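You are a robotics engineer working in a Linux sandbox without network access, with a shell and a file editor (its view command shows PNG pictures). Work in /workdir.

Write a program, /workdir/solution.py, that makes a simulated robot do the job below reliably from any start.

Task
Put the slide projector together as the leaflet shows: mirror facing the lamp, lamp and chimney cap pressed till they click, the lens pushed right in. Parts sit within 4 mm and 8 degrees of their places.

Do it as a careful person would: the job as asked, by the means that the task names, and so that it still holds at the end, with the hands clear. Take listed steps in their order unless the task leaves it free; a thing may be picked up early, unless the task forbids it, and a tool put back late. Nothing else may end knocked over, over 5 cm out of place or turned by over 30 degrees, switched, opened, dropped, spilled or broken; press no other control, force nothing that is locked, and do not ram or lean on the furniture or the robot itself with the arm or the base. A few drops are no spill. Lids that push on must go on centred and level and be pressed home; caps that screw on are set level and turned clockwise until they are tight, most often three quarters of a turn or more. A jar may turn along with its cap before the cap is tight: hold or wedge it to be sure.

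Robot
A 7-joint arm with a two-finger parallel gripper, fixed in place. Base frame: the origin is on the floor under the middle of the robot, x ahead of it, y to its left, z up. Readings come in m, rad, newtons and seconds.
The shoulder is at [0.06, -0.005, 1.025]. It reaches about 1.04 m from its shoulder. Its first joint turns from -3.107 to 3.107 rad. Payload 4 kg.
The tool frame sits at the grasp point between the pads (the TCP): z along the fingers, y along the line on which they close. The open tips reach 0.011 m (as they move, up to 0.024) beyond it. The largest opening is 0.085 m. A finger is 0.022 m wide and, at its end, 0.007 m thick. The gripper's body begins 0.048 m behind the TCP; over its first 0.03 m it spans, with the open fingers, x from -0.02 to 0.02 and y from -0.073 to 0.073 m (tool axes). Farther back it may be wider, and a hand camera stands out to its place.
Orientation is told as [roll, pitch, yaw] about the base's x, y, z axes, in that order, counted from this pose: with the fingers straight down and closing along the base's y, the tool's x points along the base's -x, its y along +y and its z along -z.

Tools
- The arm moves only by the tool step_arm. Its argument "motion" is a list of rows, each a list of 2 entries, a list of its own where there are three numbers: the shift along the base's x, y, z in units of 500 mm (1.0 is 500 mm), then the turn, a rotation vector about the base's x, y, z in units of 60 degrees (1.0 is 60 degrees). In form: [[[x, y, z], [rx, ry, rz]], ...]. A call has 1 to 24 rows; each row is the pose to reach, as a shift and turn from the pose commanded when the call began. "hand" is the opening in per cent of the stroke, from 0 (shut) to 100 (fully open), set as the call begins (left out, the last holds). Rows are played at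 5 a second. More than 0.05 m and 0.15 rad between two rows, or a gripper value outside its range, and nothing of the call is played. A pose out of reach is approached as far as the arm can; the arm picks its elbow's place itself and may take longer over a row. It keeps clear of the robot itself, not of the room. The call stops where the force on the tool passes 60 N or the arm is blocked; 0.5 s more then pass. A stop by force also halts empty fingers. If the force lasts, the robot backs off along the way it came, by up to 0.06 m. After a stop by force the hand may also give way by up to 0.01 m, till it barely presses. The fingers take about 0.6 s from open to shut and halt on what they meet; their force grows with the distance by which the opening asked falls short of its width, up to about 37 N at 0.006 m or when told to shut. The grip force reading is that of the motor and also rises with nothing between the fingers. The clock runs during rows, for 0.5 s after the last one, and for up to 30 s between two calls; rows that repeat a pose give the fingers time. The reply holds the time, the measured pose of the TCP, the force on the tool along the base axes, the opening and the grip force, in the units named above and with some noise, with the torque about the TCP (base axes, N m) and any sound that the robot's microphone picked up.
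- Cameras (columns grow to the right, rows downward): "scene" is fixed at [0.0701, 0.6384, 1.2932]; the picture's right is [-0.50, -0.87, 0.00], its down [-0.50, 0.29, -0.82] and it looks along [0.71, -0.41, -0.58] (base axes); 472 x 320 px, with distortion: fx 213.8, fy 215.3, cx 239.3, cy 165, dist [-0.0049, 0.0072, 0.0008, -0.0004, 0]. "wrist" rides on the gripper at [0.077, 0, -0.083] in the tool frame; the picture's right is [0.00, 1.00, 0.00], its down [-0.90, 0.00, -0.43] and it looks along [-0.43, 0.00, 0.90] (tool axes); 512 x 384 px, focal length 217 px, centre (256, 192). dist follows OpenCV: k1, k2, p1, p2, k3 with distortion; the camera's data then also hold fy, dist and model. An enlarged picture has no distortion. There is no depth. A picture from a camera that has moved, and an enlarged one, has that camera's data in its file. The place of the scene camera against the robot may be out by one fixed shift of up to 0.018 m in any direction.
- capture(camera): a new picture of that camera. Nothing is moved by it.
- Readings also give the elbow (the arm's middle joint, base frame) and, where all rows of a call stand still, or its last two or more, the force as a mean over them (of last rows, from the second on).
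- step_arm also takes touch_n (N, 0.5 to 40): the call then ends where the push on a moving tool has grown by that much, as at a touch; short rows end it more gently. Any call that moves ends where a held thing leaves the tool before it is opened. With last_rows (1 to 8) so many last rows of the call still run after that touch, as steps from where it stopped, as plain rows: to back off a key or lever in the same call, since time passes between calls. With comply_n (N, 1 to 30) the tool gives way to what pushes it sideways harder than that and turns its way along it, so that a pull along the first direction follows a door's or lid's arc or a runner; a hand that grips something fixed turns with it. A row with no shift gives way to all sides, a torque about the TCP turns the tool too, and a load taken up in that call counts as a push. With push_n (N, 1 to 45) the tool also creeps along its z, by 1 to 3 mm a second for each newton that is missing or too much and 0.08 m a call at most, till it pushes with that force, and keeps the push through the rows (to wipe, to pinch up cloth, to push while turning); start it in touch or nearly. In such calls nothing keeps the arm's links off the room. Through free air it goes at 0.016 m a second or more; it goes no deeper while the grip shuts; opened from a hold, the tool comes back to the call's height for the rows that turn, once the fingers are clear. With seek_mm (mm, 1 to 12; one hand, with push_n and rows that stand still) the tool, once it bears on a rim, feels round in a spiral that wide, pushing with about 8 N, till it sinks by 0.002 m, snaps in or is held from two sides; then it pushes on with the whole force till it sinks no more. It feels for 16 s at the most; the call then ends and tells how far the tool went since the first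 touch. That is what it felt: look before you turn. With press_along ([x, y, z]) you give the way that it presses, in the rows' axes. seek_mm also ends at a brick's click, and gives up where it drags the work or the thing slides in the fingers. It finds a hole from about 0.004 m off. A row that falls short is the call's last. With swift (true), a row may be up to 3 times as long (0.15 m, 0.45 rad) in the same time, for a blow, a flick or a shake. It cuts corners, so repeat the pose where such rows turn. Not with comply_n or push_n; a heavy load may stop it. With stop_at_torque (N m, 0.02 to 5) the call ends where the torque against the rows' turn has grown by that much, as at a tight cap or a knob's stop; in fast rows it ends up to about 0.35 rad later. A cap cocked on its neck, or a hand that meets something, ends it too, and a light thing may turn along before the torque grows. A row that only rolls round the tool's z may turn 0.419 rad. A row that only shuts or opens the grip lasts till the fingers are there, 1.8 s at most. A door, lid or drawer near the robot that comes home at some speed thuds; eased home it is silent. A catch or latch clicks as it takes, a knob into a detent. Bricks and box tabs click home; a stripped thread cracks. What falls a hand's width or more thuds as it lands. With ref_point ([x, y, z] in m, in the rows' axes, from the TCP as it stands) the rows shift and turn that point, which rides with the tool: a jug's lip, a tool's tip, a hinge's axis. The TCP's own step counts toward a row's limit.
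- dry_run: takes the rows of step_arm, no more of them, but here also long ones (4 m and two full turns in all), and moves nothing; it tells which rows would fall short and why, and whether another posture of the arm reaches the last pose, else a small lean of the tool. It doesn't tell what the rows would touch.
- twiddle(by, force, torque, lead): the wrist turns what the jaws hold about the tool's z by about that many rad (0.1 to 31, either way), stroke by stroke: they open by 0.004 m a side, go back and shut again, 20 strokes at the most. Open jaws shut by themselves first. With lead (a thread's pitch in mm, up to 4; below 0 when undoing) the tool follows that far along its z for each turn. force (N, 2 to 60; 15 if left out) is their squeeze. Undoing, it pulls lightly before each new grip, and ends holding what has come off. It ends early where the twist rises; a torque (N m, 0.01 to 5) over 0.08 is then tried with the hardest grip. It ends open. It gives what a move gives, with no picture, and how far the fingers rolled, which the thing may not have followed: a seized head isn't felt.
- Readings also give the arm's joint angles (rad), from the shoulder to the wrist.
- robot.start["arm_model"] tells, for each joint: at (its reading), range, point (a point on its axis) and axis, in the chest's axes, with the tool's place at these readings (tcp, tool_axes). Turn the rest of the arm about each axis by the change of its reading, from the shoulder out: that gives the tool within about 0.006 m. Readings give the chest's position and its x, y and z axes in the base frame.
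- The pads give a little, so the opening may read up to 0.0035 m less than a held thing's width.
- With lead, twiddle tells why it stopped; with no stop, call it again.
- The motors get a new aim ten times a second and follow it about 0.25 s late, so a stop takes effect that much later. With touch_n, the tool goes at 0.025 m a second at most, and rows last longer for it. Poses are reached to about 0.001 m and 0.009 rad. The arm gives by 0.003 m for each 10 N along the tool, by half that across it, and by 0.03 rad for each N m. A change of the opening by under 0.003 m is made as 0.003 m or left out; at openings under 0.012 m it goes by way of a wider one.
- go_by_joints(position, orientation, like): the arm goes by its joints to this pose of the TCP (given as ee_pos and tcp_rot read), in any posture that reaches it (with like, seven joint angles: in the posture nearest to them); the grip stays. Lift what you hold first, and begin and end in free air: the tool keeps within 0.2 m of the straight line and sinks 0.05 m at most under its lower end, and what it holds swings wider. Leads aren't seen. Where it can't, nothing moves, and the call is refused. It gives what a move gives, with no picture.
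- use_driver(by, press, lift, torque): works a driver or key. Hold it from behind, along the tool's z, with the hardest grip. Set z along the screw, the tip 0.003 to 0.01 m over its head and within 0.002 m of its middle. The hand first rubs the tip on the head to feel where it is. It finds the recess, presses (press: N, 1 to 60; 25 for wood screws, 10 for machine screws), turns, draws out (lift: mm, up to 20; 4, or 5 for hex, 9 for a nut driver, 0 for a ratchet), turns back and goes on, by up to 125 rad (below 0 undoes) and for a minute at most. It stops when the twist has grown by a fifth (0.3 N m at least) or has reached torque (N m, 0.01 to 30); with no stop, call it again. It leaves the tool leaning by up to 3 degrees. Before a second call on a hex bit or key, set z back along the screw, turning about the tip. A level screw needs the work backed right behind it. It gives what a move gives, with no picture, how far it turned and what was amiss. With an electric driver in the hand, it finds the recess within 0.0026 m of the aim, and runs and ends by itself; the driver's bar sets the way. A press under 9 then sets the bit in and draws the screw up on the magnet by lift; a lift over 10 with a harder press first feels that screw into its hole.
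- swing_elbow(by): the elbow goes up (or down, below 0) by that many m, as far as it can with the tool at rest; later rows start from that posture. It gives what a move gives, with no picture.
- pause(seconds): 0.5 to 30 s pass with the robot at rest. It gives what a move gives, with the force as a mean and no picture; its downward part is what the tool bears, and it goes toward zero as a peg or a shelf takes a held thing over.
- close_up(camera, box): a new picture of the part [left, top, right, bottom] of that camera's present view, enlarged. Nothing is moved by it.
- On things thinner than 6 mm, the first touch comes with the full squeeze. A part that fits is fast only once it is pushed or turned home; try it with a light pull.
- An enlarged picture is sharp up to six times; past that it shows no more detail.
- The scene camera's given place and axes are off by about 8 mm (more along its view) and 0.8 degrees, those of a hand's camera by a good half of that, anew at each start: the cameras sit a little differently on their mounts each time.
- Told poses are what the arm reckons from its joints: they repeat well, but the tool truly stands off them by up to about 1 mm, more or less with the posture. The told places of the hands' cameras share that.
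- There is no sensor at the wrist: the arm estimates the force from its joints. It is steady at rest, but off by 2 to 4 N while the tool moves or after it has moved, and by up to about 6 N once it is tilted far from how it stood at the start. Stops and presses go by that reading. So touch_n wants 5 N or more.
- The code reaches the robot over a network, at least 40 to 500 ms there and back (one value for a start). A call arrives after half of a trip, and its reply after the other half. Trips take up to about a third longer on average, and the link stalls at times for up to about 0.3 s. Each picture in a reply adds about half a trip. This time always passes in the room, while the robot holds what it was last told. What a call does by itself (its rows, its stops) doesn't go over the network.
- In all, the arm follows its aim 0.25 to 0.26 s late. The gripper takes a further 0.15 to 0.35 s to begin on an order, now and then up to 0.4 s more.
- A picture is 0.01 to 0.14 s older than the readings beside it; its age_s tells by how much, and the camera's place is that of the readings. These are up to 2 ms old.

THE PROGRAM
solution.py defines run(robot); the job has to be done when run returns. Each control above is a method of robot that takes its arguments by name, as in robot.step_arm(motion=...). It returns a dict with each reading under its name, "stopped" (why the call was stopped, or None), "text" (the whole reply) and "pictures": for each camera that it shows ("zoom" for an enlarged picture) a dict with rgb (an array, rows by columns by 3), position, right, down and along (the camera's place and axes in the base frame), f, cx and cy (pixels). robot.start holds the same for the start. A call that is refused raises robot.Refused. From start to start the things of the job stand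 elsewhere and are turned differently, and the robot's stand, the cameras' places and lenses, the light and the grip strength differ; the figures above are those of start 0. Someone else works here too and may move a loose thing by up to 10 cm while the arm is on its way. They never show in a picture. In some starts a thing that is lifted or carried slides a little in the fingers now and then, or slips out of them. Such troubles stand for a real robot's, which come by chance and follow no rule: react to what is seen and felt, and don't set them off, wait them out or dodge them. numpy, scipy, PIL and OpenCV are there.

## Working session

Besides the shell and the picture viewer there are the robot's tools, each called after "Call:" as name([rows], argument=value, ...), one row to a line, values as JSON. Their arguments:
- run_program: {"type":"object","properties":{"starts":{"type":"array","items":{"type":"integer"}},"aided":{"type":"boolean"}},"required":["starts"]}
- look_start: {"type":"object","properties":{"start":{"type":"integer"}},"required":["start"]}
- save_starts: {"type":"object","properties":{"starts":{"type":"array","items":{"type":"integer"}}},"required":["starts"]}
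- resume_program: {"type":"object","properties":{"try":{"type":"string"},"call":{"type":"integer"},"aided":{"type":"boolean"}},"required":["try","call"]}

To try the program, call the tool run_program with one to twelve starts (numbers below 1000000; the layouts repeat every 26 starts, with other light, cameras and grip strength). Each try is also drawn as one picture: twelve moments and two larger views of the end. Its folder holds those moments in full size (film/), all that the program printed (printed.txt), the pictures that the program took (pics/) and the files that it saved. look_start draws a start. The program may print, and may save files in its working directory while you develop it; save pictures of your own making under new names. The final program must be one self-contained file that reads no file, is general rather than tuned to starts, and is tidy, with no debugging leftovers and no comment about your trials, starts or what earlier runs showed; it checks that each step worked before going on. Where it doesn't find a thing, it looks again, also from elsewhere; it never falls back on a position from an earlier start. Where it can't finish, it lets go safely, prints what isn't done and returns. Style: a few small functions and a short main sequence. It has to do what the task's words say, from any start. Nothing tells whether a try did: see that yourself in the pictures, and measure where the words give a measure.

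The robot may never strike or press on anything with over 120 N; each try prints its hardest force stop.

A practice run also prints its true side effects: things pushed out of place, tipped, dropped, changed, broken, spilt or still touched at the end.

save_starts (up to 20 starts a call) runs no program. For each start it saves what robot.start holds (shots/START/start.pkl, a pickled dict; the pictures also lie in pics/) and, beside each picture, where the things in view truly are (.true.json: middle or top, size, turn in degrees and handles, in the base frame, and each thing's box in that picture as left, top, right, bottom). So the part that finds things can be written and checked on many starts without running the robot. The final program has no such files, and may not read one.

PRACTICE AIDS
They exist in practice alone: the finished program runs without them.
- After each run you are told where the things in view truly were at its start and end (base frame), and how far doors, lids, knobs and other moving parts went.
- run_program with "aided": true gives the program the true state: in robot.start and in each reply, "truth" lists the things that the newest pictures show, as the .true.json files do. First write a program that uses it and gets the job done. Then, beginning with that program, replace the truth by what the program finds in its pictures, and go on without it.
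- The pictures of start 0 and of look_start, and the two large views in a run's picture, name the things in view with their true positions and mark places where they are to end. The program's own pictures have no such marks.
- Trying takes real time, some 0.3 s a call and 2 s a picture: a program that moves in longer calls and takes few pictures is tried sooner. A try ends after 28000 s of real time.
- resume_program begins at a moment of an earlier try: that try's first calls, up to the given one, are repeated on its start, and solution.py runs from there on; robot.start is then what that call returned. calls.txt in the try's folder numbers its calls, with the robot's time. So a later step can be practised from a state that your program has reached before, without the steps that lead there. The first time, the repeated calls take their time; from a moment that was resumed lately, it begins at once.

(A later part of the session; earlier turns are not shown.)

```bash
cd /workdir && cat src/d_arm.py src/e_kit.py src/f_scene.py; cat dbg.py; cat cm.py
```

```text
# ---------------------------------------------------------------- moving the arm

SHOULDER, UPPER_ARM, FOREARM, HAND = np.array([60, 0, 1025.0]), 420.8, 314.3, 309.5


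def joints(T):
    """The elbow's and the three wrist angles for these tool poses, with the elbow up."""
    wrist = T[..., :3, 3] - HAND * T[..., :3, 2] - SHOULDER
    bend = (norm(wrist, axis=-1) ** 2 - UPPER_ARM ** 2 - FOREARM ** 2) / (2 * UPPER_ARM * FOREARM)
    elbow = np.arccos(np.clip(bend, -1, 1))
    drop = np.arctan2(UPPER_ARM * np.sin(elbow), FOREARM + UPPER_ARM * np.cos(elbow))[..., None]
    side = unit(np.cross(Z, wrist))
    fore = np.cos(drop) * unit(wrist) + np.sin(drop) * np.cross(side, unit(wrist))
    M = np.stack([np.cross(side, fore), side, fore], -2) @ T[..., :3, :3]
    return (elbow, np.arctan2(M[..., 1, 2], M[..., 0, 2]), np.arccos(np.clip(M[..., 2, 2], -1, 1)),
            np.arctan2(M[..., 2, 1], M[..., 2, 0]))


def slack(T):
    """How far (rad) the arm stays from the limits of its reach; below 0 it is out of reach."""
    elbow, roll, pitch, spin = joints(T)
    return np.min([elbow - 0.3, 2.4 - elbow, 2.4 - abs(roll), pitch - 0.3, 1.95 - pitch, 3 - abs(spin)], 0)


def azimuth(point):
    """The direction from the shoulder to the point, in degrees."""
    return np.arctan2(point[1] - SHOULDER[1], point[0] - SHOULDER[0]) / DEG


def facing(point, lean, yaw):
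    """The tool at this point, leant away from the robot and turned about its z, in degrees."""
    return pose(point) @ turned(Z, azimuth(point)) @ turned(Y, -lean) @ turned(Z, yaw) @ DOWN


def lean_and_yaw(T):
    """The tool's lean from straight down (a rotation vector), and its yaw before leaning."""
    axis = np.cross(-Z, T[:3, 2])
    lean = unit(axis) * np.arctan2(norm(axis), -T[2, 2])
    upright = pose(turn=-lean) @ T @ DOWN
    return lean, np.arctan2(upright[1, 0], upright[0, 0])


def glide(A, B, stride):
    """The poses that lead from A to B, turning the way round that the last joint allows."""
    (lean_a, yaw_a), (lean_b, yaw_b) = lean_and_yaw(A), lean_and_yaw(B)
    shift = B[:3, 3] - A[:3, 3]

    def poses(turn):
        count = max(norm(shift), 280 * (norm(lean_b - lean_a) + abs(turn))) / stride
        return np.array([pose(A[:3, 3] + t * shift, lean_a + t * (lean_b - lean_a))
                         @ pose(turn=(yaw_a + t * turn) * Z) @ DOWN
                         for t in np.linspace(0, 1, int(count) + 2)])

    turn = (yaw_b - yaw_a + np.pi) % (2 * np.pi) - np.pi
    spins = joints(poses(turn))[3]
    return poses(turn + spins[-1] - np.unwrap(spins)[-1])[1:]


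def path(poses, stride):
    return np.concatenate([glide(A, B, stride) for A, B in zip(poses, poses[1:])])


class Arm:
    """The robot, in mm and pose matrices."""

    def __init__(self, robot):
        self.robot, self.clicks = robot, 0
        self.note(robot.start)

    def note(self, reply, aim=None):
        """Notes a reply. The aim is kept where the tool stands on it as nearly as it can."""
        self.reply, self.width = reply, reply["grip_width"] * 1000
        self.clicks += "snap" in str(reply.get("heard"))
        turn = Rotation.from_euler("xyz", reply["tcp_rot"]).as_matrix()
        self.pose = pose(np.array(reply["ee_pos"]) * 1000, turn) @ DOWN
        limit = np.repeat([0.6, 0.005], 3)
        self.aim = self.pose if aim is None else nudge(self.pose, np.clip(change(self.pose, aim), -limit, limit))

    def play(self, poses, **options):
        """Plays one call's rows; tells whether it ran to its end."""
        rows = [change(self.aim, T) for T in poses]
        motion = [[list(row[:3] / 500), list(row[3:] / (60 * DEG))] for row in rows]
        self.note(self.robot.step_arm(motion=motion, **options), poses[-1])
        if "out of reach" in self.reply["text"]:
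            raise Trouble("a pose was out of reach")
        return not self.reply["stopped"]

    def reach(self, *goals, stride=40, **options):
        """Goes through the goals in straight lines; tells whether it got there unstopped."""
        rows = [*path([self.aim, *goals], stride), goals[-1]]
        return all(self.play(part, **options) for part in np.array_split(rows, (len(rows) + 19) // 20))

    def move(self, *goals, **options):
        if not self.reach(*goals, **options):
            raise Trouble(f"the arm stopped: {self.reply['stopped']}")

    def grip(self, opening):
        self.play([self.aim] * 2, hand=float(np.clip(opening / FULL_OPENING * 100, 0, 100)))

    def push(self, direction, force, rows=8, **options):
        self.play([self.aim] * rows, push_n=force, press_along=list(direction), **options)

    def press(self, direction, most, done):
        """Pushes harder and harder till done() or up to this force, and eases off again."""
        force = 0
        while force < most and not done():
            force = min(force + 10, most)
            self.push(direction, force)
        if force > 10:
            self.push(direction, 6, rows=5)

    def swing_to(self, T):
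        """Goes to a pose high over the table by the joints, into the posture with the elbow up."""
        elbow, roll, pitch, spin = map(float, joints(T))
        like = [azimuth(T[:3, 3] - HAND * T[:3, 2]) * DEG, 0.3, 0, elbow, roll, pitch, spin]
        orientation = Rotation.from_matrix((T @ DOWN)[:3, :3]).as_euler("xyz")
        self.note(self.robot.go_by_joints(position=list(T[:3, 3] / 1000), orientation=list(orientation), like=like))

    def raise_elbow(self):
        """Brings the elbow back up if it has sunk to one side."""
        side = unit(np.cross(Z, self.pose[:3, 3] - HAND * self.pose[:3, 2] - SHOULDER))
        if abs(side @ (np.array(self.reply["elbow"]) * 1000 - SHOULDER)) > 70:
            self.note(self.robot.swing_elbow(by=0.2), self.aim)


# ---------------------------------------------------------------- what goes where

# The fingers close to this width round a point of the part, their tips so far past it. The cost tells against it.
Grip = namedtuple("Grip", "point width bite yaws cost", defaults=[0])

ROUND, ACROSS, FACES = tuple(range(0, 360, 15)), (0, 180), (90, 270)
UPRIGHT, LYING = [np.eye(4)], [turned(Y, 90)]
ANY_SIDE = [turned(Y, angle) for angle in (0, 90, 180, 270)] + [turned(X, 90), turned(X, -90)]


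@dataclass(eq=False)
class Seat:
    """A place for a part, and how deep and towards where it is open, in its holder's frame."""
    holder: object
    place: np.ndarray
    depth: float = 0
    mouth: tuple = (0, 0, 1)
    fall: float = 0  # the last stretch, which the part goes by itself

    @property
    def pose(self):
        return self.holder.pose @ self.place

    @property
    def out(self):
        return self.holder.pose[:3, :3] @ self.mouth

    @property
    def release(self):
        """The seat at the height at which the fingers let go."""
        return replace(self, place=pose(self.fall * Z) @ self.place, depth=self.depth - self.fall, fall=0)

    def turns(self, angles):
        """The same seat with the part turned about its own z by each of these angles."""
        return [replace(self, place=self.place @ turned(Z, angle)) for angle in angles]


@dataclass(eq=False)
class Thing:
    """A thing in the room. Its place is kept in the frame of its holder, if it has been found."""
    name: str
    shape: Shape = None
    home: Seat = None
    packing: Seat = None
    grips: tuple = ()
    crown: tuple = None  # where it is pressed
    force: float = 0  # the hardest push that it gets
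    twins: tuple = (0,)  # the turns about its z that leave it as it was
    clicks: bool = False
    clicked: bool = False
    holder: object = None
    place: np.ndarray = None
    level: bool = True  # whether it stands or lies flat
    last_seen: np.ndarray = None

    @property
    def pose(self):
        return self.holder.pose @ self.place if self.holder else self.place

    @property
    def body(self):
        return self.shape, self.pose

    @property
    def carriers(self):
        """The thing itself, its holder, and so on down to the table or the arm."""
        return [self] + (self.holder.carriers if isinstance(self.holder, Thing) else [self.holder])

    @property
    def nearest_home(self):
        return min(self.home.turns(self.twins), key=lambda seat: norm(seat.pose - self.pose))

    @property
    def misfit(self):
        """How far the part is from its home: across its seat and out of it (mm), and in degrees."""
        offset = inv(self.nearest_home.pose) @ self.pose
        shift = apply(offset, self.shape.middle) - self.shape.middle
        angle = np.arccos(min(offset[2, 2], 1)) if self.twins == ROUND else norm(change(np.eye(4), offset)[3:])
        return norm(shift[:2]), shift[2], angle / DEG

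    @property
    def entered(self):
        """Whether the part stands straight in its home, however deep."""
        if self.holder is not self.home.holder:
            return False
        across, out, angle = self.misfit
        return self.clicked or (across < 3 and out > -8 and angle < 6)

    @property
    def seated(self):
        return self.entered and (self.clicked if self.clicks else self.misfit[1] < 2.5)

    @property
    def settled(self):
        """Whether it lies as steadily as it can."""
        return self.level and steady(self.shape, self.pose)

    @property
    def fallen(self):
        """Whether it is a part that has been lost, and may lie in any way."""
        return bool(self.home) and self.last_seen is not None

    @property
    def in_place(self):
        return not self.home or self.entered

    @property
    def out(self):
        """The direction in which the part comes out of where it is."""
        return self.home.out if self.holder is self.home.holder else Z

    def settle(self, T, holder=None):
        self.holder = holder or self.holder
        self.place = inv(self.holder.pose) @ T

    def lose(self):
        self.last_seen, self.holder = apply(self.pose, self.shape.middle), None


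def kit():
    """The things that stay where they are, and the parts in the leaflet's order."""
    base, leaflet = Thing("base", BASE), Thing("leaflet", LEAFLET)
    slides, optics = Thing("slide block", SLIDE_BLOCK), Thing("optics block", OPTICS_BLOCK)

    def optic(name, shape, x, packed_x, twins=(0, 180)):
        grips = (Grip((0, 0, 54), 49.3, 9, ACROSS), Grip((0, 0, 63), 7.7, 12, FACES, 0.5),
                 *[Grip((0, 0, z), 49.3, 8, ACROSS, cost) for z, cost in ((63, 0.4), (38, 0.5), (12, 0.7))])
        return Thing(name, shape, Seat(base, pose((x, 0, 8)), 16), Seat(optics, pose((packed_x, 0, 4)), 16),
                     grips, (0, 0, 70.3), 30, twins)

    def slide(name, y, packed_x):
        grips = (Grip((0, 0, 42), 3, 15, FACES), *[Grip((0, 0, z), 49.6, 8, ACROSS, 1) for z in (42, 25)])
        return Thing(name, SLIDE, Seat(carrier, pose((0, y, 22)), 36, fall=12),
                     Seat(slides, pose((packed_x, 0, 4)), 16), grips, (0, 0, 49.5), 10, (0, 180))

    lamp = Thing("lamp", LAMP, Seat(base, pose((-66, 0, 8.5)), 15), None,
                 (Grip((0, 0, 48), 25, 10, ROUND),), (0, 0, 71), 45, ROUND, clicks=True)
    hood = Thing("hood", HOOD, Seat(base, pose((-36.5, 0, 24)), 6), None,
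                 (Grip((-29.6, 0, 80), 40, 8, FACES), Grip((-29.6, 0, 80), 40, 8, ROUND, 0.15)), (8, 0, 69.3), 20)
    cap = Thing("chimney cap", CAP, Seat(hood, pose((-29.6, 0, 82.5)), 8), None,
                (Grip((0, 0, 13), 48, 8, ROUND),), (0, 0, 23), 45, ROUND, clicks=True)
    carrier = Thing("slide carrier", CARRIER, Seat(base, pose((66, -31, 8)), 16), Seat(slides, pose((-75, -11, 4)), 16),
                    (Grip((0, -31, 32), 12, 12, FACES), Grip((0, -8, 54), 12, 5, FACES, 0.9)), (0, 31, 28.6), 30)
    lens = Thing("lens", LENS, Seat(base, pose((86, 0, 53.5)) @ turned(Y, 90), 39, (1, 0, 0)),
                 Seat(slides, pose((37, 0, 40.5)) @ turned(Y, 90), 10),
                 (Grip((0, 0, 52), 39.5, 16, ROUND), Grip((0, 0, 59), 39.5, 16, ROUND, 0.15)), (0, 0, 57.3), 10, ROUND)
    parts = [lamp, optic("mirror", MIRROR, -100, -34, (0,)), optic("rear condenser", CONDENSER, -30, -72),
             optic("front condenser", CONDENSER, 26, 4), optic("heat filter", FILTER, -2, 42), hood, cap,
             carrier, slide("first slide", 31, -29.7), slide("second slide", -31, 8.3), lens]
    return [base, leaflet, slides, optics], parts


# ---------------------------------------------------------------- knowing where things are

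CELL = 7.0
GRID = np.stack(np.meshgrid(np.arange(200, 1300, CELL), np.arange(-900, 900, CELL), TABLE, indexing="ij"), -1)[:, :, 0]
ON_TABLE, LOOSE = spread((4, 4, 0.1), (0.05, 0.05, 4)), spread(4, 8)


def resting(shape, turn):
    """The shape's pose when it lies turned like this on the floor, its middle over the origin."""
    middle, lowest = apply(turn, shape.middle), apply(turn, shape.corners)[:, 2].min(initial=0)
    return pose((-middle[0], -middle[1], -lowest)) @ turn


def steady(shape, rest):
    """Whether the shape is unlikely to topple from this pose on the floor."""
    size = np.ptp(apply(rest, shape.corners), axis=0)
    return size[2] < 1.15 * size[:2].min()


def distance(points, bodies):
    """How far the points are from the nearest of the bodies."""
    return np.min([np.full(len(points), np.inf), *[shape.distance(apply(inv(T), points)) for shape, T in bodies]], 0)


def nearness(thing, points):
    """How likely a thing is to turn up at these points, from 1 down."""
    if thing.holder or thing.last_seen is None:
        return 1
    return np.interp(norm((points - thing.last_seen)[..., :2], axis=-1), (130, 600), (1, 0.4))


def in_sight(views, shape, T):
    """Whether most of the shape would show in one of the views."""
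    return max(view.clear[view.pixels(apply(T, shape.cloud))].mean() for view in views) > 0.7


class Scene:
    """Everything on the table, as last seen."""

    def __init__(self):
        self.fixtures, self.parts = kit()
        self.base, self.leaflet = self.fixtures[:2]
        self.table = SimpleNamespace(pose=np.eye(4))
        self.top, self.groups = None, {}
        for part in self.parts:
            if part.packing:
                part.holder, part.place = part.packing.holder, part.packing.place

    @property
    def things(self):
        return self.fixtures + self.parts

    def standing(self, *but):
        """The bodies that stand on the table or in each other, but for these and what they hold."""
        return [thing.body for thing in self.things
                if thing.carriers[-1] is self.table and not any(other in thing.carriers[:-1] for other in but)]

    def group(self, thing):
        """The thing's shape together with all that it holds."""
        def within(rider):
            return np.eye(4) if rider is thing else within(rider.holder) @ rider.place

        bodies = [(rider.shape, within(rider)) for rider in self.things if thing in rider.carriers[:-1]]
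        key = tuple((shape, T.tobytes()) for shape, T in bodies)
        if key not in self.groups:
< truncated lines 345-379 >
...       shape, guesses = thing.shape, []
        every = 1 + int(norm(shape.high - shape.low) // 150)
        spots = GRID[::every, ::every][self.top[::every, ::every] > 0]
        for rest in (resting(shape, turn) for turn in turns):
            middles = spots + apply(rest, shape.middle)
            bare = np.min([likeness(views, BARE, middles + 12 * side) for side in (0, X, Y)], 0)
            free = (bare < 0.5) & (distance(middles, self.standing(thing)) > 0) & (nearness(thing, middles) > 0.45)
            shifts = np.zeros((free.sum(), 4, 4))
            shifts[:, :3, 3] = spots[free]
            guesses += [turned(Z, yaw) @ rest + shifts for yaw in ROUND]
        return np.concatenate(guesses)

    def tumbled(self, views, part):
        """Poses of a part in any attitude, wherever its colour shows near the place at which it was lost."""
        skin, count = probes(part.shape)[0], 30000
        colour = np.bincount(skin[:, 12].astype(int)).argmax()
        points = RANDOM.uniform((-140, -140, TABLE), (140, 140, TABLE + 130), (100000, 3)) + part.last_seen * (1, 1, 0)
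        points = points[np.argsort(-likeness(views, colour, points, 1))[:600]]
        points = points[np.argsort(distance(points, self.standing(part)) < 0, kind="stable")[:150]]
        poses = np.repeat(np.eye(4)[None], count, 0)
        poses[:, :3, :3] = Rotation.random(count, RANDOM).as_matrix()
        marks = RANDOM.choice(skin[skin[:, 12] == colour, :3], count)
        poses[:, :3, 3] = RANDOM.choice(points, count) - np.einsum("nij,nj->ni", poses[:, :3, :3], marks)
        return poses

    def sightings(self, views, thing):
        """Fits of a thing wherever it may be, each with its holder and whether it lies level there."""
        shape, others = self.group(thing), self.standing(thing)
        if thing.holder:
            yield fit(views, shape, thing.pose, ON_TABLE if thing.level else LOOSE, others), self.table, thing.level
            return
        turns = ANY_SIDE if thing.fallen else LYING if thing.shape is LAMP else UPRIGHT
        yield from ((seen, self.table, True)
                    for seen in search(views, shape, self.on_table(views, thing, turns), ON_TABLE, others))
        if thing.fallen:
            for seat in thing.packing, thing.home:
                if seat and seat.holder.carriers[-1] and (seat is thing.packing or seat.holder.in_place):
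                    yield fit(views, shape, seat.pose, spread(0.7, 0.7), others), seat.holder, True
            for seen in search(views, shape, self.tumbled(views, thing), LOOSE, others):
                for T in seen.pose, *flipped(shape, seen.pose):
                    yield fit(views, shape, T, LOOSE / 4, others, 1), self.table, False

    def find(self, views, thing):
        """Seeks a thing where it was or, if it is lost, anywhere; tells whether it was found."""
        views, shape = [self.backdrop(view, thing) for view in views], self.group(thing)

        def worth(seen, holder, level):
            place = 1.3 if holder is not self.table else 1 if level else 0.85
            return merit(views, shape, seen) * place * nearness(thing, apply(seen.pose, shape.middle))

        best = max(self.sightings(views, thing), key=lambda sighting: worth(*sighting), default=None)
        if not best or worth(*best) < 0.13:
            return False
        seen, holder, thing.level = best
        thing.settle(seen.pose, holder)
        return True

    def check(self, views):
        """Gives up the places of the things that the views no longer show there."""
        for thing in self.things:
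            if thing.holder is self.table:
                gone = not self.find(views, thing) and in_sight(views, *thing.body)
            else:
                gone = thing.carriers[-1] is self.table and self.missing(views, thing)
            if gone:
                thing.lose()

    def missing(self, views, part):
        """Whether a part should show plainly in its holder, and does not."""
        views = [view for view in views if self.visibility(view, part) > 15]
        fits = (fit([view], part.shape, part.pose, spread(1, 0.7), self.others(part), 1) for view in views)
        return max((seen.agreement for seen in fits), default=1) < 0.22

    def others(self, thing):
        """The bodies that may hide the thing and what it holds."""
        return [other.body for other in self.things if other.carriers[-1] and thing not in other.carriers[:-1]]

    def visibility(self, view, thing):
        return visibility(view, self.group(thing), thing.pose, self.others(thing))

    def follow(self, view, thing, guesses, freedom, least):
        """Corrects the place of a thing from a close view, if that shows enough of it."""
        if self.visibility(view, thing) > 5:
            fits = [fit([view], self.group(thing), T, freedom, self.others(thing), widths=(1, 3)) for T in guesses]
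            seen = max(fits, key=lambda one: one.agreement + 0.05 * (one is fits[0]))
            if seen.agreement < least:
                raise Trouble(f"the {thing.name} is not where it was")
            thing.settle(seen.pose)
            if thing.holder is self.table and seen is not fits[0]:
                raise Trouble(f"the {thing.name} lies the other way round")

    def track(self, view, thing):
        """Corrects the place of a thing, and of what it stands in."""
        root = thing.carriers[-2]
        guesses = [root.pose] + (flipped(root.shape, root.pose) if root.pose[2, 2] < 0.9 else [])
        self.follow(view, root, guesses, spread((2.5, 2.5, 0.02), (0.02, 0.02, 1.5)) if root.level else LOOSE / 3, 0.2)
        if thing is not root:
            self.follow(view, thing, [thing.pose], spread((0.4, 0.4, 0.1), 0.5), 0.1)

    def watch(self, view):
        """Makes sure that the things in plain sight still stand where they did."""
        for thing in self.things:
            if thing.holder is self.table and thing is not self.leaflet and self.visibility(view, thing) > 20:
                self.track(view, thing)


# ======== debug harness
import builtins, pickle, time, traceback, os
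_log=open('log.txt','w'); _t0=time.time()
np.set_printoptions(precision=1,suppress=True,linewidth=200)
def log(*a): builtins.print(*a,file=_log,flush=True)
D=SimpleNamespace(truth=[],n=0,shots=[],b=None,view=None,calls=0)
TN={'base':'projector base','leaflet':'projector leaflet','hood':'lamp hood','lamp':'projector lamp','mirror':'lamp mirror','lens':'projection lens','rear condenser':'condenser lens','front condenser':'condenser lens','first slide':'mountain slide','second slide':'mountain slide'}
def terr(th):
    c=[t for t in D.truth if t['name']==TN.get(th.name,th.name)]
    if not c or not th.carriers[-1]: return ''
    m=apply(th.pose,th.shape.middle); t=min(c,key=lambda t:norm(np.array(t['centre'])*1e3-m))
    yw=np.degrees(np.arctan2(th.pose[1,0],th.pose[0,0]))
    return f"err {m-np.array(t['centre'])*1e3} yaw {(yw-t['yaw']+180)%360-180:.1f} tilt {np.degrees(np.arccos(min(1,th.pose[2,2]))):.1f}/{t['tilt']}"
class Spy:
    def __init__(s,r): s._r=r; s.start=r.start; s.Refused=r.Refused
    def __getattr__(s,name):
        def call(**k):
            r=getattr(s._r,name)(**k); D.calls+=1
            if r.get('pictures'):
                D.truth=r.get('truth') or []; p=list(r['pictures'].values())[0]
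                D.shots.append(dict(call=D.calls,pic=p,truth=D.truth,width=D.b.arm.width,tool=D.b.arm.pose))
                log(f'  #{D.calls} pic', *[l for l in r['text'].split('\n') if 'heard' in l])
            else:
                skip=('time_s','ee_pos','tcp_rot','contact_force','torque','grip_width','grasp_force','joint angles','elbow','chest position','chest axes','mean force')
                extra=[l for l in r['text'].split('\n') if l.split(':')[0] not in skip and not l.startswith('joints allow')]
                o={a:(np.round(b,1) if not isinstance(b,str) else b) for a,b in k.items() if a not in('motion','position','orientation','like','press_along')}
                log(f"  #{D.calls} {r['time_s']}s {name if name!='step_arm' else len(k['motion'])}",*[f'{a}={b}' for a,b in o.items()],np.array(r['ee_pos'])*1e3,np.degrees(r['tcp_rot']).round(),'F',np.array(r['contact_force']),'w',round(r['grip_width']*1e3,1),'J',np.array(r['joint angles']),*extra)
            return r
        return call
def wrap(cls,name,after=None,before=None):
    f=getattr(cls,name)
    def g(self,*a,**k):
        if before: before(self,*a)
        t=time.process_time(); r=f(self,*a,**k)
        if after: after(self,r,time.process_time()-t,*a)
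        return r
    setattr(cls,name,g)
_fit=fit; D.finds=[]; D.merits=[]
def fit(views,shape,T,freedom,others=(),tries=4,widths=(1,)):
    r=_fit(views,shape,T,freedom,others,tries,widths)
    if len(widths)>1:
        D.shots[-1].setdefault('fits',[]).append((getattr(D,'what',''),T,r[0],r.agreement,freedom))
        log(f'      fit {r.agreement:.2f}',change(T,r[0])*[1,1,1,57.3,57.3,57.3],r.count,D.what)
    return r
_merit=merit
def merit(views,shape,seen):
    r=_merit(views,shape,seen); D.merits.append((r,seen)); D.merit=r; return r
def _state():
    if D.shots: D.shots[-1]['things']={t.name:(t.pose,getattr(t.holder,'name','arm' if t.holder is D.b.arm else 'table')) for t in D.b.scene.things if t.carriers[-1]}; D.shots[-1]['mount']=D.b.camera.mount
def _vb(self,view,th,*a): D.verbose=1; D.what=th.name; _state()
def _va(self,r,t,view,th,*a): D.verbose=0; log(f'    seen {th.name}',terr(th),f'{t:.1f}s'); _state()
wrap(Scene,'follow',_va,_vb)
def _true_in_hand(th):
    c=[t for t in D.truth if t['name']==TN.get(th.name,th.name)]
    if not c: return ''
    m=apply(th.pose,th.shape.middle); t=min(c,key=lambda t:norm(np.array(t['centre'])*1e3-m))
    return np.array(apply(inv(D.b.arm.pose),np.array(t['centre'])*1e3))
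def _hb(self,views,exp): D.what=self.held.name; _state()
def _ha(self,r,t,views,exp):
    th=self.held; tr=_true_in_hand(th); _state()
    if len(tr): log(f'    hold {th.name} slid',tr-apply(exp,th.shape.middle),'err',apply(th.place,th.shape.middle)-tr,terr(th)[-24:])
wrap(Builder,'check_hold',_ha,_hb)
_vi=View.__init__
def _vinit(self,cam,pic): _vi(self,cam,pic); self.call=next((s['call'] for s in D.shots if s['pic'] is pic),None)
View.__init__=_vinit
def _fb(sc,views,th):
    D.merits=[]; D.merit=0; D.lost=not th.holder
    D.finds.append(dict(name=th.name,call=D.calls,views=[(v.call,np.packbits(v.clear)) for v in views],top=sc.top,mount=D.b.camera.mount,rgb=D.b.camera.table_rgb,
        state={t.name:(getattr(t.holder,'name','arm' if t.holder is D.b.arm else 'table' if t.holder else None),t.place,t.level,t.last_seen,t.clicked) for t in sc.things}))
def _fa(sc,r,t,views,th):
    if r:
        calls=[v.call for v in views]; D.truth=[x for s in D.shots if s['call'] in calls for x in s['truth']]
    log(f'    find {th.name} {int(D.lost)} {r} {D.merit:.2f}',getattr(th.holder,'name','level' if th.level else 'LOOSE') if r else '',terr(th) if r else '',f'{t:.1f}s')
wrap(Scene,'find',_fa,_fb)
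wrap(Builder,'get_bearings',lambda s,r,t: log('   mount',change(s.camera.told,s.camera.mount)*[1,1,1,573,573,573],s.scene.base.pose[:3,3]))
wrap(Builder,'plan',lambda s,r,t,part,firm: log(f'   plan {part.name} {firm}',r and (r.hold.width,r.hold.cost,r.hold.tool[:3,2].round(2),getattr(r.seat.holder,'name','table'),round(r.cost,2)),f'{t:.1f}s'))
wrap(Builder,'install',lambda s,r,t,part: log(f'  INSTALLED {part.name}',D.mis,part.clicked),lambda s,part: log(f'== {part.name}  ({time.time()-_t0:.0f}s real)'))
for _n in ('pick','put','insert','press','survey','recover','pinch','draw_base_nearer','inspect'):
    if hasattr(Builder,_n): wrap(Builder,_n,(lambda n: lambda s,r,t,*a: log(f'   /{n}',np.array(a[0].misfit) if a and n in('insert','press','pinch') else ''))(_n),(lambda n: lambda s,*a: log(f'   {n}'))(_n))
wrap(Builder,'inspect',lambda s,r,t,p: setattr(D,'mis',np.array(p.misfit)))
def print(*a): log('  PRINT',*a)
_init=Builder.__init__
def _i(self,robot): D.b=self; _init(self,robot)
Builder.__init__=_i
_ti=Trouble.__init__
def _tinit(self,*a): log('  !! TROUBLE',*a); _ti(self,*a)
Trouble.__init__=_tinit
_run=run
def run(robot):
    try: _run(Spy(robot))
    except Exception: log(traceback.format_exc()); builtins.print('CRASH',traceback.format_exc()[-60:])
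    finally:
        log(f'end {time.time()-_t0:.0f}s real, cpu {time.process_time():.0f}')
        pickle.dump(dict(shots=D.shots,finds=D.finds,camera=D.b.camera and vars(D.b.camera)),open('shots.pkl','wb'))
# very compact per-part log: python3 cm.py RUNGLOB [part]
import sys,glob,re
for f in sorted(glob.glob(f'runs/{sys.argv[1]}*/log.txt')):
    out=[]; o=''; ins=False; lows=[]
    for l in open(f):
        l=l.strip(); w=l.split()
        if not w: continue
        if l.startswith('=='): out.append(o); o=' '.join(x[:4] for x in l.split('(')[0][3:].split())+':'
        elif w[0]=='fit':
            v=[float(x) for x in re.findall(r'-?\d+\.\d*',l)[1:7]]; m=max(map(abs,v[:3])); a=max(map(abs,v[3:])); n=l.split(']')[1].split()
            if (float(w[1])<0.3 or m>3.5 or a>3.5) and not (n[1]=='lamp' and float(w[1])<0.3 and 'pick' in last): o+=f' {n[1][:4]}{w[1][1:]}({m:.0f},{a:.0f}°)'
        elif w[0] in('press','pinch','draw_base_nearer'): o+=' |'+w[0][:5]; ins=True; last=w[0]
        elif w[0] in('pick','put','inspect'): last=w[0]; ins=False
        elif w[0]=='hold':
            a,b=[[float(x) for x in g.split()] for g in re.findall(r'\[([^]]*)\]',l)[:2]]
            if max(map(abs,a))>3 or max(map(abs,b))>2.5: o+=f'<slid{a}err{b}>'.replace(' ','')
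        elif w[0]=='insert': o+=' '; ins=True
        elif w[0]=='/insert': ins=False
        elif w[0]=='plan' and 'base' not in l and 'hood' not in l[18:] and 'carrier' not in l[20:]: o+=' PLAN'+('-' if 'None' in l else '>')
        elif w[0][0]=='#' and w[1]!='pic':
            if ins and 'seek' in l: o+='S'
            elif ins and 'push_n' in l: o+=re.search(r'push_n=(\d)',l).group(1).replace('6','')
            m=re.search(r'heard: (\w+)',l)
            if m: o+='*' if m.group(1)=='snap' else '*'+m.group(1)
        elif w[0]=='INSTALLED':
            v=[float(x) for x in re.findall(r'-?\d+\.\d*',l)[:3]]
            if v[0]>1.5 or abs(v[1])>1.5 or v[2]>2.5: o+=str(v).replace(' ','')
        elif w[0]=='!!': o+=' !!'+l[11:].replace('the arm stopped: stopped in row','row').replace('the force on the tool changed','touch;').split(';')[0][:45]+'!!'
        elif w[0]=='find' and ('False' in l or float(re.search(r'(True|False) (\S+)',l).group(2))<0.2): o+=' f:'+''.join(x[:4] for x in w[1:3] if not x.isdigit())+('+' if 'True' in l else '-')+re.search(r'(True|False) (\S+)',l).group(2)[1:]
        elif 'Error' in l: o+=' '+l
        elif w[0]=='end': o+=' END '+w[1]
    out.append(o); res=[]
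    for o in out:
        if o and (len(sys.argv)<3 or sys.argv[2] in o[:10]) and not o.strip().endswith(':') and (not res or o!=res[-1]): res.append(o.strip())
    print('##',f.split('/')[1][4:],' '.join(res))
```

Call:
run_program(starts=[10,15,7,8,14,20,21,1,6,22,18,11], aided=true)

```text
start 10: the program ran to its end; ended at 556 s after 232 calls; force stops 0; side effects: none; picture: runs/031_start10/film.png
truly, at the start (base frame, m): projector base middle [0.529, 0.168, 0.782], turned -107.0 degrees; lamp mirror middle [0.564, 0.51, 0.779], turned -89.0 degrees; condenser lens middle [0.563, 0.548, 0.779], turned -89.0 degrees; heat filter middle [0.565, 0.434, 0.779], turned -89.0 degrees; condenser lens middle [0.565, 0.472, 0.779], turned -89.0 degrees; lamp hood middle [0.804, 0.481, 0.785], turned -4.0 degrees; slide carrier middle [0.619, -0.065, 0.773], turned -54.0 degrees; mountain slide middle [0.655, -0.096, 0.769], turned -54.0 degrees; mountain slide middle [0.677, -0.126, 0.769], turned -54.0 degrees; projection lens middle [0.711, -0.172, 0.781], turned -54.0 degrees; projector lamp middle [0.497, 0.372, 0.753], turned -14.0 degrees; chimney cap middle [0.687, 0.132, 0.751], turned 100.0 degrees; optics block middle [0.565, 0.476, 0.75], turned -89.0 degrees
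truly, at the end (base frame, m): projector base middle [0.528, 0.173, 0.782], turned -109.0 degrees; heat filter middle [0.528, 0.174, 0.784], turned -109.0 degrees; condenser lens middle [0.519, 0.148, 0.783], turned -109.0 degrees; lamp hood middle [0.539, 0.208, 0.809], turned -109.0 degrees; slide carrier middle [0.477, 0.12, 0.777], turned -109.0 degrees; mountain slide middle [0.506, 0.111, 0.794], turned -109.0 degrees; mountain slide middle [0.448, 0.13, 0.794], turned -109.0 degrees; projection lens middle [0.491, 0.065, 0.793], turned -109.0 degrees; chimney cap middle [0.549, 0.236, 0.858], turned 106.0 degrees

start 15: the program ran to its end; ended at 503 s after 235 calls; force stops 0; side effects: none; picture: runs/031_start15/film.png
truly, at the start (base frame, m): projector base middle [0.484, -0.002, 0.782], turned -87.0 degrees; lamp mirror middle [0.5, 0.342, 0.779], turned -113.0 degrees; condenser lens middle [0.515, 0.377, 0.779], turned -113.0 degrees; heat filter middle [0.47, 0.272, 0.779], turned -113.0 degrees; condenser lens middle [0.485, 0.307, 0.779], turned -113.0 degrees; lamp hood middle [0.711, 0.152, 0.785], turned -6.0 degrees; slide carrier middle [0.489, -0.29, 0.773], turned -77.0 degrees; mountain slide middle [0.51, -0.332, 0.769], turned -77.0 degrees; mountain slide middle [0.519, -0.369, 0.769], turned -77.0 degrees; projection lens middle [0.532, -0.424, 0.781], turned -77.0 degrees; projector lamp middle [0.508, 0.169, 0.753], turned 76.0 degrees; chimney cap middle [0.73, -0.252, 0.751], turned -24.0 degrees; slide block middle [0.517, -0.36, 0.754], turned -77.0 degrees
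truly, at the end (base frame, m): projector base middle [0.484, -0.002, 0.782], turned -87.0 degrees; heat filter middle [0.485, 0.001, 0.784], turned -86.0 degrees; condenser lens middle [0.485, -0.027, 0.784], turned -87.0 degrees; lamp hood middle [0.482, 0.035, 0.809], turned -87.0 degrees; slide carrier middle [0.457, -0.07, 0.777], turned -87.0 degrees; mountain slide middle [0.487, -0.069, 0.794], turned -87.0 degrees; mountain slide middle [0.426, -0.072, 0.794], turned -87.0 degrees; projection lens middle [0.491, -0.115, 0.793], turned -87.0 degrees; chimney cap middle [0.48, 0.065, 0.858], turned -96.0 degrees

start 7: the program ran to its end; ended at 537 s after 252 calls; force stops 0; side effects: none; picture: runs/031_start7/film.png
truly, at the start (base frame, m): projector base middle [0.577, 0.026, 0.782], turned -89.0 degrees; lamp mirror middle [0.521, 0.454, 0.779], turned -99.0 degrees; condenser lens middle [0.527, 0.492, 0.779], turned -99.0 degrees; heat filter middle [0.508, 0.379, 0.779], turned -99.0 degrees; condenser lens middle [0.514, 0.417, 0.779], turned -99.0 degrees; lamp hood middle [0.743, 0.182, 0.785], turned -20.0 degrees; slide carrier middle [0.537, -0.18, 0.773], turned -80.0 degrees; mountain slide middle [0.555, -0.223, 0.769], turned -80.0 degrees; mountain slide middle [0.562, -0.261, 0.769], turned -80.0 degrees; projection lens middle [0.572, -0.317, 0.781], turned -80.0 degrees; projector lamp middle [0.715, 0.316, 0.753], turned -155.0 degrees; chimney cap middle [0.716, -0.105, 0.751], turned 88.0 degrees; slide block middle [0.56, -0.252, 0.754], turned -80.0 degrees
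truly, at the end (base frame, m): projector base middle [0.577, 0.026, 0.782], turned -89.0 degrees; lamp hood middle [0.577, 0.063, 0.809], turned -89.0 degrees; slide carrier middle [0.546, -0.04, 0.777], turned -90.0 degrees; mountain slide middle [0.577, -0.041, 0.794], turned -90.0 degrees; mountain slide middle [0.515, -0.04, 0.794], turned -90.0 degrees; projection lens middle [0.577, -0.088, 0.793], turned -89.0 degrees; chimney cap middle [0.576, 0.093, 0.858], turned 70.0 degrees; slide block middle [0.561, -0.253, 0.754], turned -80.0 degrees

start 8: the program ran to its end; ended at 504 s after 236 calls; force stops 0; side effects: none; picture: runs/031_start8/film.png
truly, at the start (base frame, m): projector base middle [0.713, 0.076, 0.782], turned -98.0 degrees; lamp mirror middle [0.571, 0.328, 0.779], turned -91.0 degrees; condenser lens middle [0.571, 0.366, 0.779], turned -91.0 degrees; heat filter middle [0.57, 0.252, 0.779], turned -91.0 degrees; condenser lens middle [0.57, 0.29, 0.779], turned -91.0 degrees; lamp hood middle [0.803, 0.343, 0.785], turned 52.0 degrees; slide carrier middle [0.579, -0.311, 0.773], turned -74.0 degrees; mountain slide middle [0.602, -0.352, 0.769], turned -74.0 degrees; mountain slide middle [0.613, -0.388, 0.769], turned -74.0 degrees; projection lens middle [0.629, -0.443, 0.781], turned -74.0 degrees; projector lamp middle [0.578, -0.017, 0.753], turned 134.0 degrees; chimney cap middle [0.741, -0.147, 0.751], turned -141.0 degrees; slide block middle [0.61, -0.38, 0.754], turned -74.0 degrees
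truly, at the end (base frame, m): projector base middle [0.713, 0.076, 0.782], turned -98.0 degrees; lamp hood middle [0.718, 0.113, 0.809], turned -98.0 degrees; slide carrier middle [0.673, 0.015, 0.777], turned -98.0 degrees; mountain slide middle [0.703, 0.012, 0.794], turned -98.0 degrees; mountain slide middle [0.643, 0.019, 0.794], turned -98.0 degrees; projection lens middle [0.697, -0.038, 0.793], turned -98.0 degrees; chimney cap middle [0.722, 0.142, 0.858], turned 19.0 degrees; optics block middle [0.57, 0.294, 0.75], turned -91.0 degrees

start 14: the program ran to its end; ended at 510 s after 243 calls; force stops 0; side effects: none; picture: runs/031_start14/film.png
truly, at the start (base frame, m): projector base middle [0.566, 0.15, 0.782], turned -33.0 degrees; lamp mirror middle [0.536, 0.445, 0.779], turned -98.0 degrees; condenser lens middle [0.541, 0.483, 0.779], turned -98.0 degrees; heat filter middle [0.526, 0.37, 0.779], turned -98.0 degrees; condenser lens middle [0.531, 0.407, 0.779], turned -98.0 degrees; lamp hood middle [0.785, 0.461, 0.785], turned -77.0 degrees; slide carrier middle [0.565, -0.186, 0.773], turned -104.0 degrees; mountain slide middle [0.564, -0.232, 0.769], turned -104.0 degrees; mountain slide middle [0.555, -0.269, 0.769], turned -104.0 degrees; projection lens middle [0.541, -0.325, 0.781], turned -104.0 degrees; projector lamp middle [0.422, 0.351, 0.753], turned -134.0 degrees; chimney cap middle [0.506, -0.017, 0.751], turned 97.0 degrees; slide block middle [0.557, -0.261, 0.754], turned -104.0 degrees
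truly, at the end (base frame, m): projector base middle [0.563, 0.151, 0.782], turned -34.0 degrees; heat filter middle [0.56, 0.153, 0.784], turned -34.0 degrees; condenser lens middle [0.585, 0.136, 0.784], turned -34.0 degrees; lamp hood middle [0.533, 0.171, 0.809], turned -34.0 degrees; slide carrier middle [0.601, 0.088, 0.777], turned -34.0 degrees; mountain slide middle [0.618, 0.113, 0.794], turned -34.0 degrees; mountain slide middle [0.584, 0.063, 0.794], turned -34.0 degrees; projection lens middle [0.661, 0.086, 0.793], turned -34.0 degrees; chimney cap middle [0.509, 0.188, 0.858], turned -161.0 degrees; optics block middle [0.532, 0.411, 0.75], turned -98.0 degrees

start 20: the program ran to its end; ended at 582 s after 269 calls; force stops 0; side effects: none; picture: runs/031_start20/film.png
truly, at the start (base frame, m): projector base middle [0.509, -0.006, 0.782], turned 73.0 degrees; lamp mirror middle [0.462, 0.407, 0.779], turned -65.0 degrees; condenser lens middle [0.446, 0.442, 0.779], turned -65.0 degrees; heat filter middle [0.494, 0.338, 0.779], turned -65.0 degrees; condenser lens middle [0.478, 0.373, 0.779], turned -65.0 degrees; lamp hood middle [0.688, 0.267, 0.785], turned -117.0 degrees; slide carrier middle [0.608, -0.268, 0.773], turned -101.0 degrees; mountain slide middle [0.609, -0.315, 0.769], turned -101.0 degrees; mountain slide middle [0.602, -0.352, 0.769], turned -101.0 degrees; projection lens middle [0.591, -0.408, 0.781], turned -101.0 degrees; projector lamp middle [0.477, 0.198, 0.753], turned -157.0 degrees; chimney cap middle [0.656, -0.054, 0.751], turned -15.0 degrees
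truly, at the end (base frame, m): projector base middle [0.509, -0.006, 0.782], turned 73.0 degrees; heat filter middle [0.509, -0.008, 0.784], turned 73.0 degrees; condenser lens middle [0.516, 0.019, 0.784], turned 73.0 degrees; lamp hood middle [0.498, -0.041, 0.809], turned 73.0 degrees; slide carrier middle [0.558, 0.049, 0.777], turned 73.0 degrees; mountain slide middle [0.529, 0.058, 0.794], turned 73.0 degrees; mountain slide middle [0.588, 0.04, 0.794], turned 73.0 degrees; projection lens middle [0.542, 0.103, 0.793], turned 73.0 degrees; chimney cap middle [0.489, -0.07, 0.858], turned -75.0 degrees

start 21: the program ran to its end; ended at 463 s after 208 calls; force stops 0; side effects: none; picture: runs/031_start21/film.png
truly, at the start (base frame, m): projector base middle [0.616, 0.111, 0.782], turned 127.0 degrees; lamp mirror middle [0.539, 0.406, 0.779], turned -99.0 degrees; condenser lens middle [0.545, 0.444, 0.779], turned -99.0 degrees; heat filter middle [0.528, 0.331, 0.779], turned -99.0 degrees; condenser lens middle [0.534, 0.369, 0.779], turned -99.0 degrees; lamp hood middle [0.811, 0.243, 0.785], turned 87.0 degrees; slide carrier middle [0.5, -0.129, 0.773], turned -74.0 degrees; mountain slide middle [0.524, -0.169, 0.769], turned -74.0 degrees; mountain slide middle [0.534, -0.206, 0.769], turned -74.0 degrees; projection lens middle [0.551, -0.261, 0.781], turned -74.0 degrees; projector lamp middle [0.636, 0.396, 0.753], turned -61.0 degrees; chimney cap middle [0.779, -0.13, 0.751], turned 91.0 degrees; slide block middle [0.532, -0.198, 0.754], turned -74.0 degrees
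truly, at the end (base frame, m): projector base middle [0.616, 0.111, 0.782], turned 127.0 degrees; lamp mirror middle [0.676, 0.031, 0.784], turned 127.0 degrees; condenser lens middle [0.634, 0.087, 0.784], turned 127.0 degrees; heat filter middle [0.618, 0.108, 0.784], turned 127.0 degrees; condenser lens middle [0.6, 0.131, 0.783], turned 127.0 degrees; lamp hood middle [0.74, 0.192, 0.785], turned 83.0 degrees; slide carrier middle [0.5, -0.129, 0.773], turned -74.0 degrees; mountain slide middle [0.524, -0.169, 0.769], turned -74.0 degrees; mountain slide middle [0.534, -0.206, 0.769], turned -74.0 degrees; projection lens middle [0.551, -0.261, 0.781], turned -74.0 degrees; projector lamp middle [0.656, 0.058, 0.784], turned -85.0 degrees; chimney cap middle [0.779, -0.13, 0.751], turned 91.0 degrees; optics block middle [0.534, 0.373, 0.75], turned -99.0 degrees

start 1: the program ran to its end; ended at 600 s after 264 calls; force stops 0; side effects: none; picture: runs/031_start1/film.png
truly, at the start (base frame, m): projector base middle [0.676, 0.098, 0.782], turned 21.0 degrees; lamp mirror middle [0.496, 0.372, 0.779], turned -88.0 degrees; condenser lens middle [0.494, 0.41, 0.779], turned -88.0 degrees; heat filter middle [0.498, 0.296, 0.779], turned -88.0 degrees; condenser lens middle [0.497, 0.334, 0.779], turned -88.0 degrees; lamp hood middle [0.837, 0.453, 0.785], turned -104.0 degrees; slide carrier middle [0.612, -0.06, 0.773], turned -68.0 degrees; mountain slide middle [0.639, -0.098, 0.769], turned -68.0 degrees; mountain slide middle [0.653, -0.133, 0.769], turned -68.0 degrees; projection lens middle [0.674, -0.187, 0.781], turned -68.0 degrees; projector lamp middle [0.64, 0.228, 0.752], turned 83.0 degrees; chimney cap middle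 [0.814, -0.126, 0.751], turned 76.0 degrees; optics block middle [0.497, 0.338, 0.75], turned -88.0 degrees
truly, at the end (base frame, m): projector base middle [0.676, 0.098, 0.782], turned 21.0 degrees; lamp hood middle [0.641, 0.085, 0.809], turned 21.0 degrees; slide carrier middle [0.748, 0.093, 0.777], turned 21.0 degrees; mountain slide middle [0.737, 0.122, 0.794], turned 21.0 degrees; mountain slide middle [0.76, 0.064, 0.794], turned 21.0 degrees; projection lens middle [0.783, 0.138, 0.793], turned 21.0 degrees; chimney cap middle [0.614, 0.075, 0.858], turned 144.0 degrees; slide block middle [0.65, -0.125, 0.754], turned -68.0 degrees; optics block middle [0.497, 0.338, 0.75], turned -88.0 degrees

start 6: the program ran to its end; ended at 878 s after 386 calls; force stops 0; side effects: none; picture: runs/031_start6/film.png
truly, at the start (base frame, m): projector base middle [0.613, 0.039, 0.782], turned 123.0 degrees; lamp mirror middle [0.452, 0.335, 0.779], turned -100.0 degrees; condenser lens middle [0.458, 0.372, 0.779], turned -100.0 degrees; heat filter middle [0.439, 0.26, 0.779], turned -100.0 degrees; condenser lens middle [0.445, 0.297, 0.779], turned -100.0 degrees; lamp hood middle [0.85, 0.333, 0.785], turned -126.0 degrees; slide carrier middle [0.468, -0.208, 0.773], turned -85.0 degrees; mountain slide middle [0.483, -0.252, 0.769], turned -85.0 degrees; mountain slide middle [0.487, -0.29, 0.769], turned -85.0 degrees; projection lens middle [0.492, -0.347, 0.781], turned -85.0 degrees; projector lamp middle [0.617, 0.276, 0.753], turned 153.0 degrees; chimney cap middle [0.619, -0.253, 0.751], turned 138.0 degrees; optics block middle [0.446, 0.301, 0.75], turned -100.0 degrees
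truly, at the end (base frame, m): projector base middle [0.613, 0.039, 0.782], turned 123.0 degrees; lamp hood middle [0.633, 0.007, 0.809], turned 123.0 degrees; slide carrier middle [0.603, 0.11, 0.777], turned 122.0 degrees; mountain slide middle [0.577, 0.093, 0.794], turned 122.0 degrees; mountain slide middle [0.629, 0.126, 0.794], turned 122.0 degrees; projection lens middle [0.551, 0.134, 0.793], turned 123.0 degrees; chimney cap middle [0.649, -0.017, 0.858], turned -161.0 degrees; optics block middle [0.445, 0.301, 0.75], turned -100.0 degrees; projector leaflet middle [0.85, -0.069, 0.873], turned -92.0 degrees

start 22: the program ran to its end; ended at 739 s after 329 calls; force stops 0; side effects: none; picture: runs/031_start22/film.png
truly, at the start (base frame, m): projector base middle [0.705, 0.034, 0.782], turned 12.0 degrees; lamp mirror middle [0.652, 0.371, 0.779], turned -69.0 degrees; condenser lens middle [0.639, 0.406, 0.779], turned -69.0 degrees; heat filter middle [0.679, 0.3, 0.779], turned -69.0 degrees; condenser lens middle [0.666, 0.335, 0.779], turned -69.0 degrees; lamp hood middle [0.843, 0.287, 0.785], turned -134.0 degrees; slide carrier middle [0.647, -0.19, 0.773], turned -81.0 degrees; mountain slide middle [0.665, -0.233, 0.769], turned -81.0 degrees; mountain slide middle [0.67, -0.271, 0.769], turned -81.0 degrees; projection lens middle [0.679, -0.327, 0.781], turned -81.0 degrees; projector lamp middle [0.712, 0.146, 0.753], turned -103.0 degrees; chimney cap middle [0.793, -0.163, 0.751], turned 170.0 degrees; optics block middle [0.664, 0.339, 0.75], turned -69.0 degrees
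truly, at the end (base frame, m): projector base middle [0.665, 0.031, 0.782], turned 13.0 degrees; lamp hood middle [0.63, 0.023, 0.809], turned 13.0 degrees; slide carrier middle [0.736, 0.015, 0.777], turned 13.0 degrees; mountain slide middle [0.73, 0.045, 0.794], turned 13.0 degrees; mountain slide middle [0.744, -0.016, 0.794], turned 13.0 degrees; projection lens middle [0.776, 0.056, 0.793], turned 13.0 degrees; chimney cap middle [0.601, 0.016, 0.858], turned 111.0 degrees

start 18: the program ran to its end; ended at 722 s after 294 calls; force stops 0; side effects: none; picture: runs/031_start18/film.png
truly, at the start (base frame, m): projector base middle [0.624, 0.086, 0.782], turned 128.0 degrees; lamp mirror middle [0.661, 0.393, 0.779], turned -84.0 degrees; condenser lens middle [0.657, 0.43, 0.779], turned -84.0 degrees; heat filter middle [0.669, 0.317, 0.779], turned -84.0 degrees; condenser lens middle [0.665, 0.355, 0.779], turned -84.0 degrees; lamp hood middle [0.953, 0.366, 0.785], turned -22.0 degrees; slide carrier middle [0.569, -0.112, 0.773], turned -93.0 degrees; mountain slide middle [0.578, -0.158, 0.769], turned -93.0 degrees; mountain slide middle [0.576, -0.196, 0.769], turned -93.0 degrees; projection lens middle [0.573, -0.253, 0.781], turned -93.0 degrees; projector lamp middle [0.564, 0.275, 0.753], turned -48.0 degrees; chimney cap middle [0.799, 0.053, 0.751], turned 170.0 degrees; optics block middle [0.665, 0.359, 0.75], turned -84.0 degrees
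truly, at the end (base frame, m): projector base middle [0.624, 0.086, 0.782], turned 128.0 degrees; heat filter middle [0.625, 0.084, 0.784], turned 128.0 degrees; condenser lens middle [0.608, 0.106, 0.784], turned 128.0 degrees; lamp hood middle [0.647, 0.057, 0.809], turned 128.0 degrees; slide carrier middle [0.608, 0.157, 0.777], turned 128.0 degrees; mountain slide middle [0.584, 0.138, 0.794], turned 128.0 degrees; mountain slide middle [0.633, 0.176, 0.794], turned 128.0 degrees; projection lens middle [0.553, 0.175, 0.793], turned 128.0 degrees; chimney cap middle [0.665, 0.033, 0.858], turned -64.0 degrees; slide block middle [0.576, -0.189, 0.754], turned -93.0 degrees

start 11: the program ran to its end; ended at 615 s after 264 calls; force stops 0; side effects: none; picture: runs/031_start11/film.png
truly, at the start (base frame, m): projector base middle [0.674, -0.033, 0.782], turned 152.0 degrees; lamp mirror middle [0.625, 0.255, 0.779], turned -93.0 degrees; condenser lens middle [0.627, 0.293, 0.779], turned -93.0 degrees; heat filter middle [0.622, 0.179, 0.779], turned -93.0 degrees; condenser lens middle [0.623, 0.217, 0.779], turned -93.0 degrees; lamp hood middle [0.837, 0.359, 0.785], turned 69.0 degrees; slide carrier middle [0.573, -0.208, 0.773], turned -71.0 degrees; mountain slide middle [0.598, -0.247, 0.769], turned -71.0 degrees; mountain slide middle [0.611, -0.283, 0.769], turned -71.0 degrees; projection lens middle [0.63, -0.337, 0.781], turned -71.0 degrees; projector lamp middle [0.744, 0.169, 0.753], turned 76.0 degrees; chimney cap middle [0.795, -0.231, 0.751], turned -75.0 degrees; slide block middle [0.608, -0.275, 0.754], turned -71.0 degrees
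truly, at the end (base frame, m): projector base middle [0.675, -0.035, 0.782], turned 152.0 degrees; heat filter middle [0.678, -0.036, 0.784], turned 152.0 degrees; condenser lens middle [0.652, -0.024, 0.783], turned 153.0 degrees; lamp hood middle [0.708, -0.053, 0.809], turned 152.0 degrees; slide carrier middle [0.631, 0.022, 0.777], turned 152.0 degrees; mountain slide middle [0.617, -0.006, 0.794], turned 152.0 degrees; mountain slide middle [0.645, 0.049, 0.794], turned 152.0 degrees; projection lens middle [0.574, 0.017, 0.793], turned 152.0 degrees; chimney cap middle [0.734, -0.067, 0.858], turned 1.0 degrees; slide block middle [0.608, -0.275, 0.754], turned -71.0 degrees; optics block middle [0.624, 0.221, 0.75], turned -93.0 degrees
```

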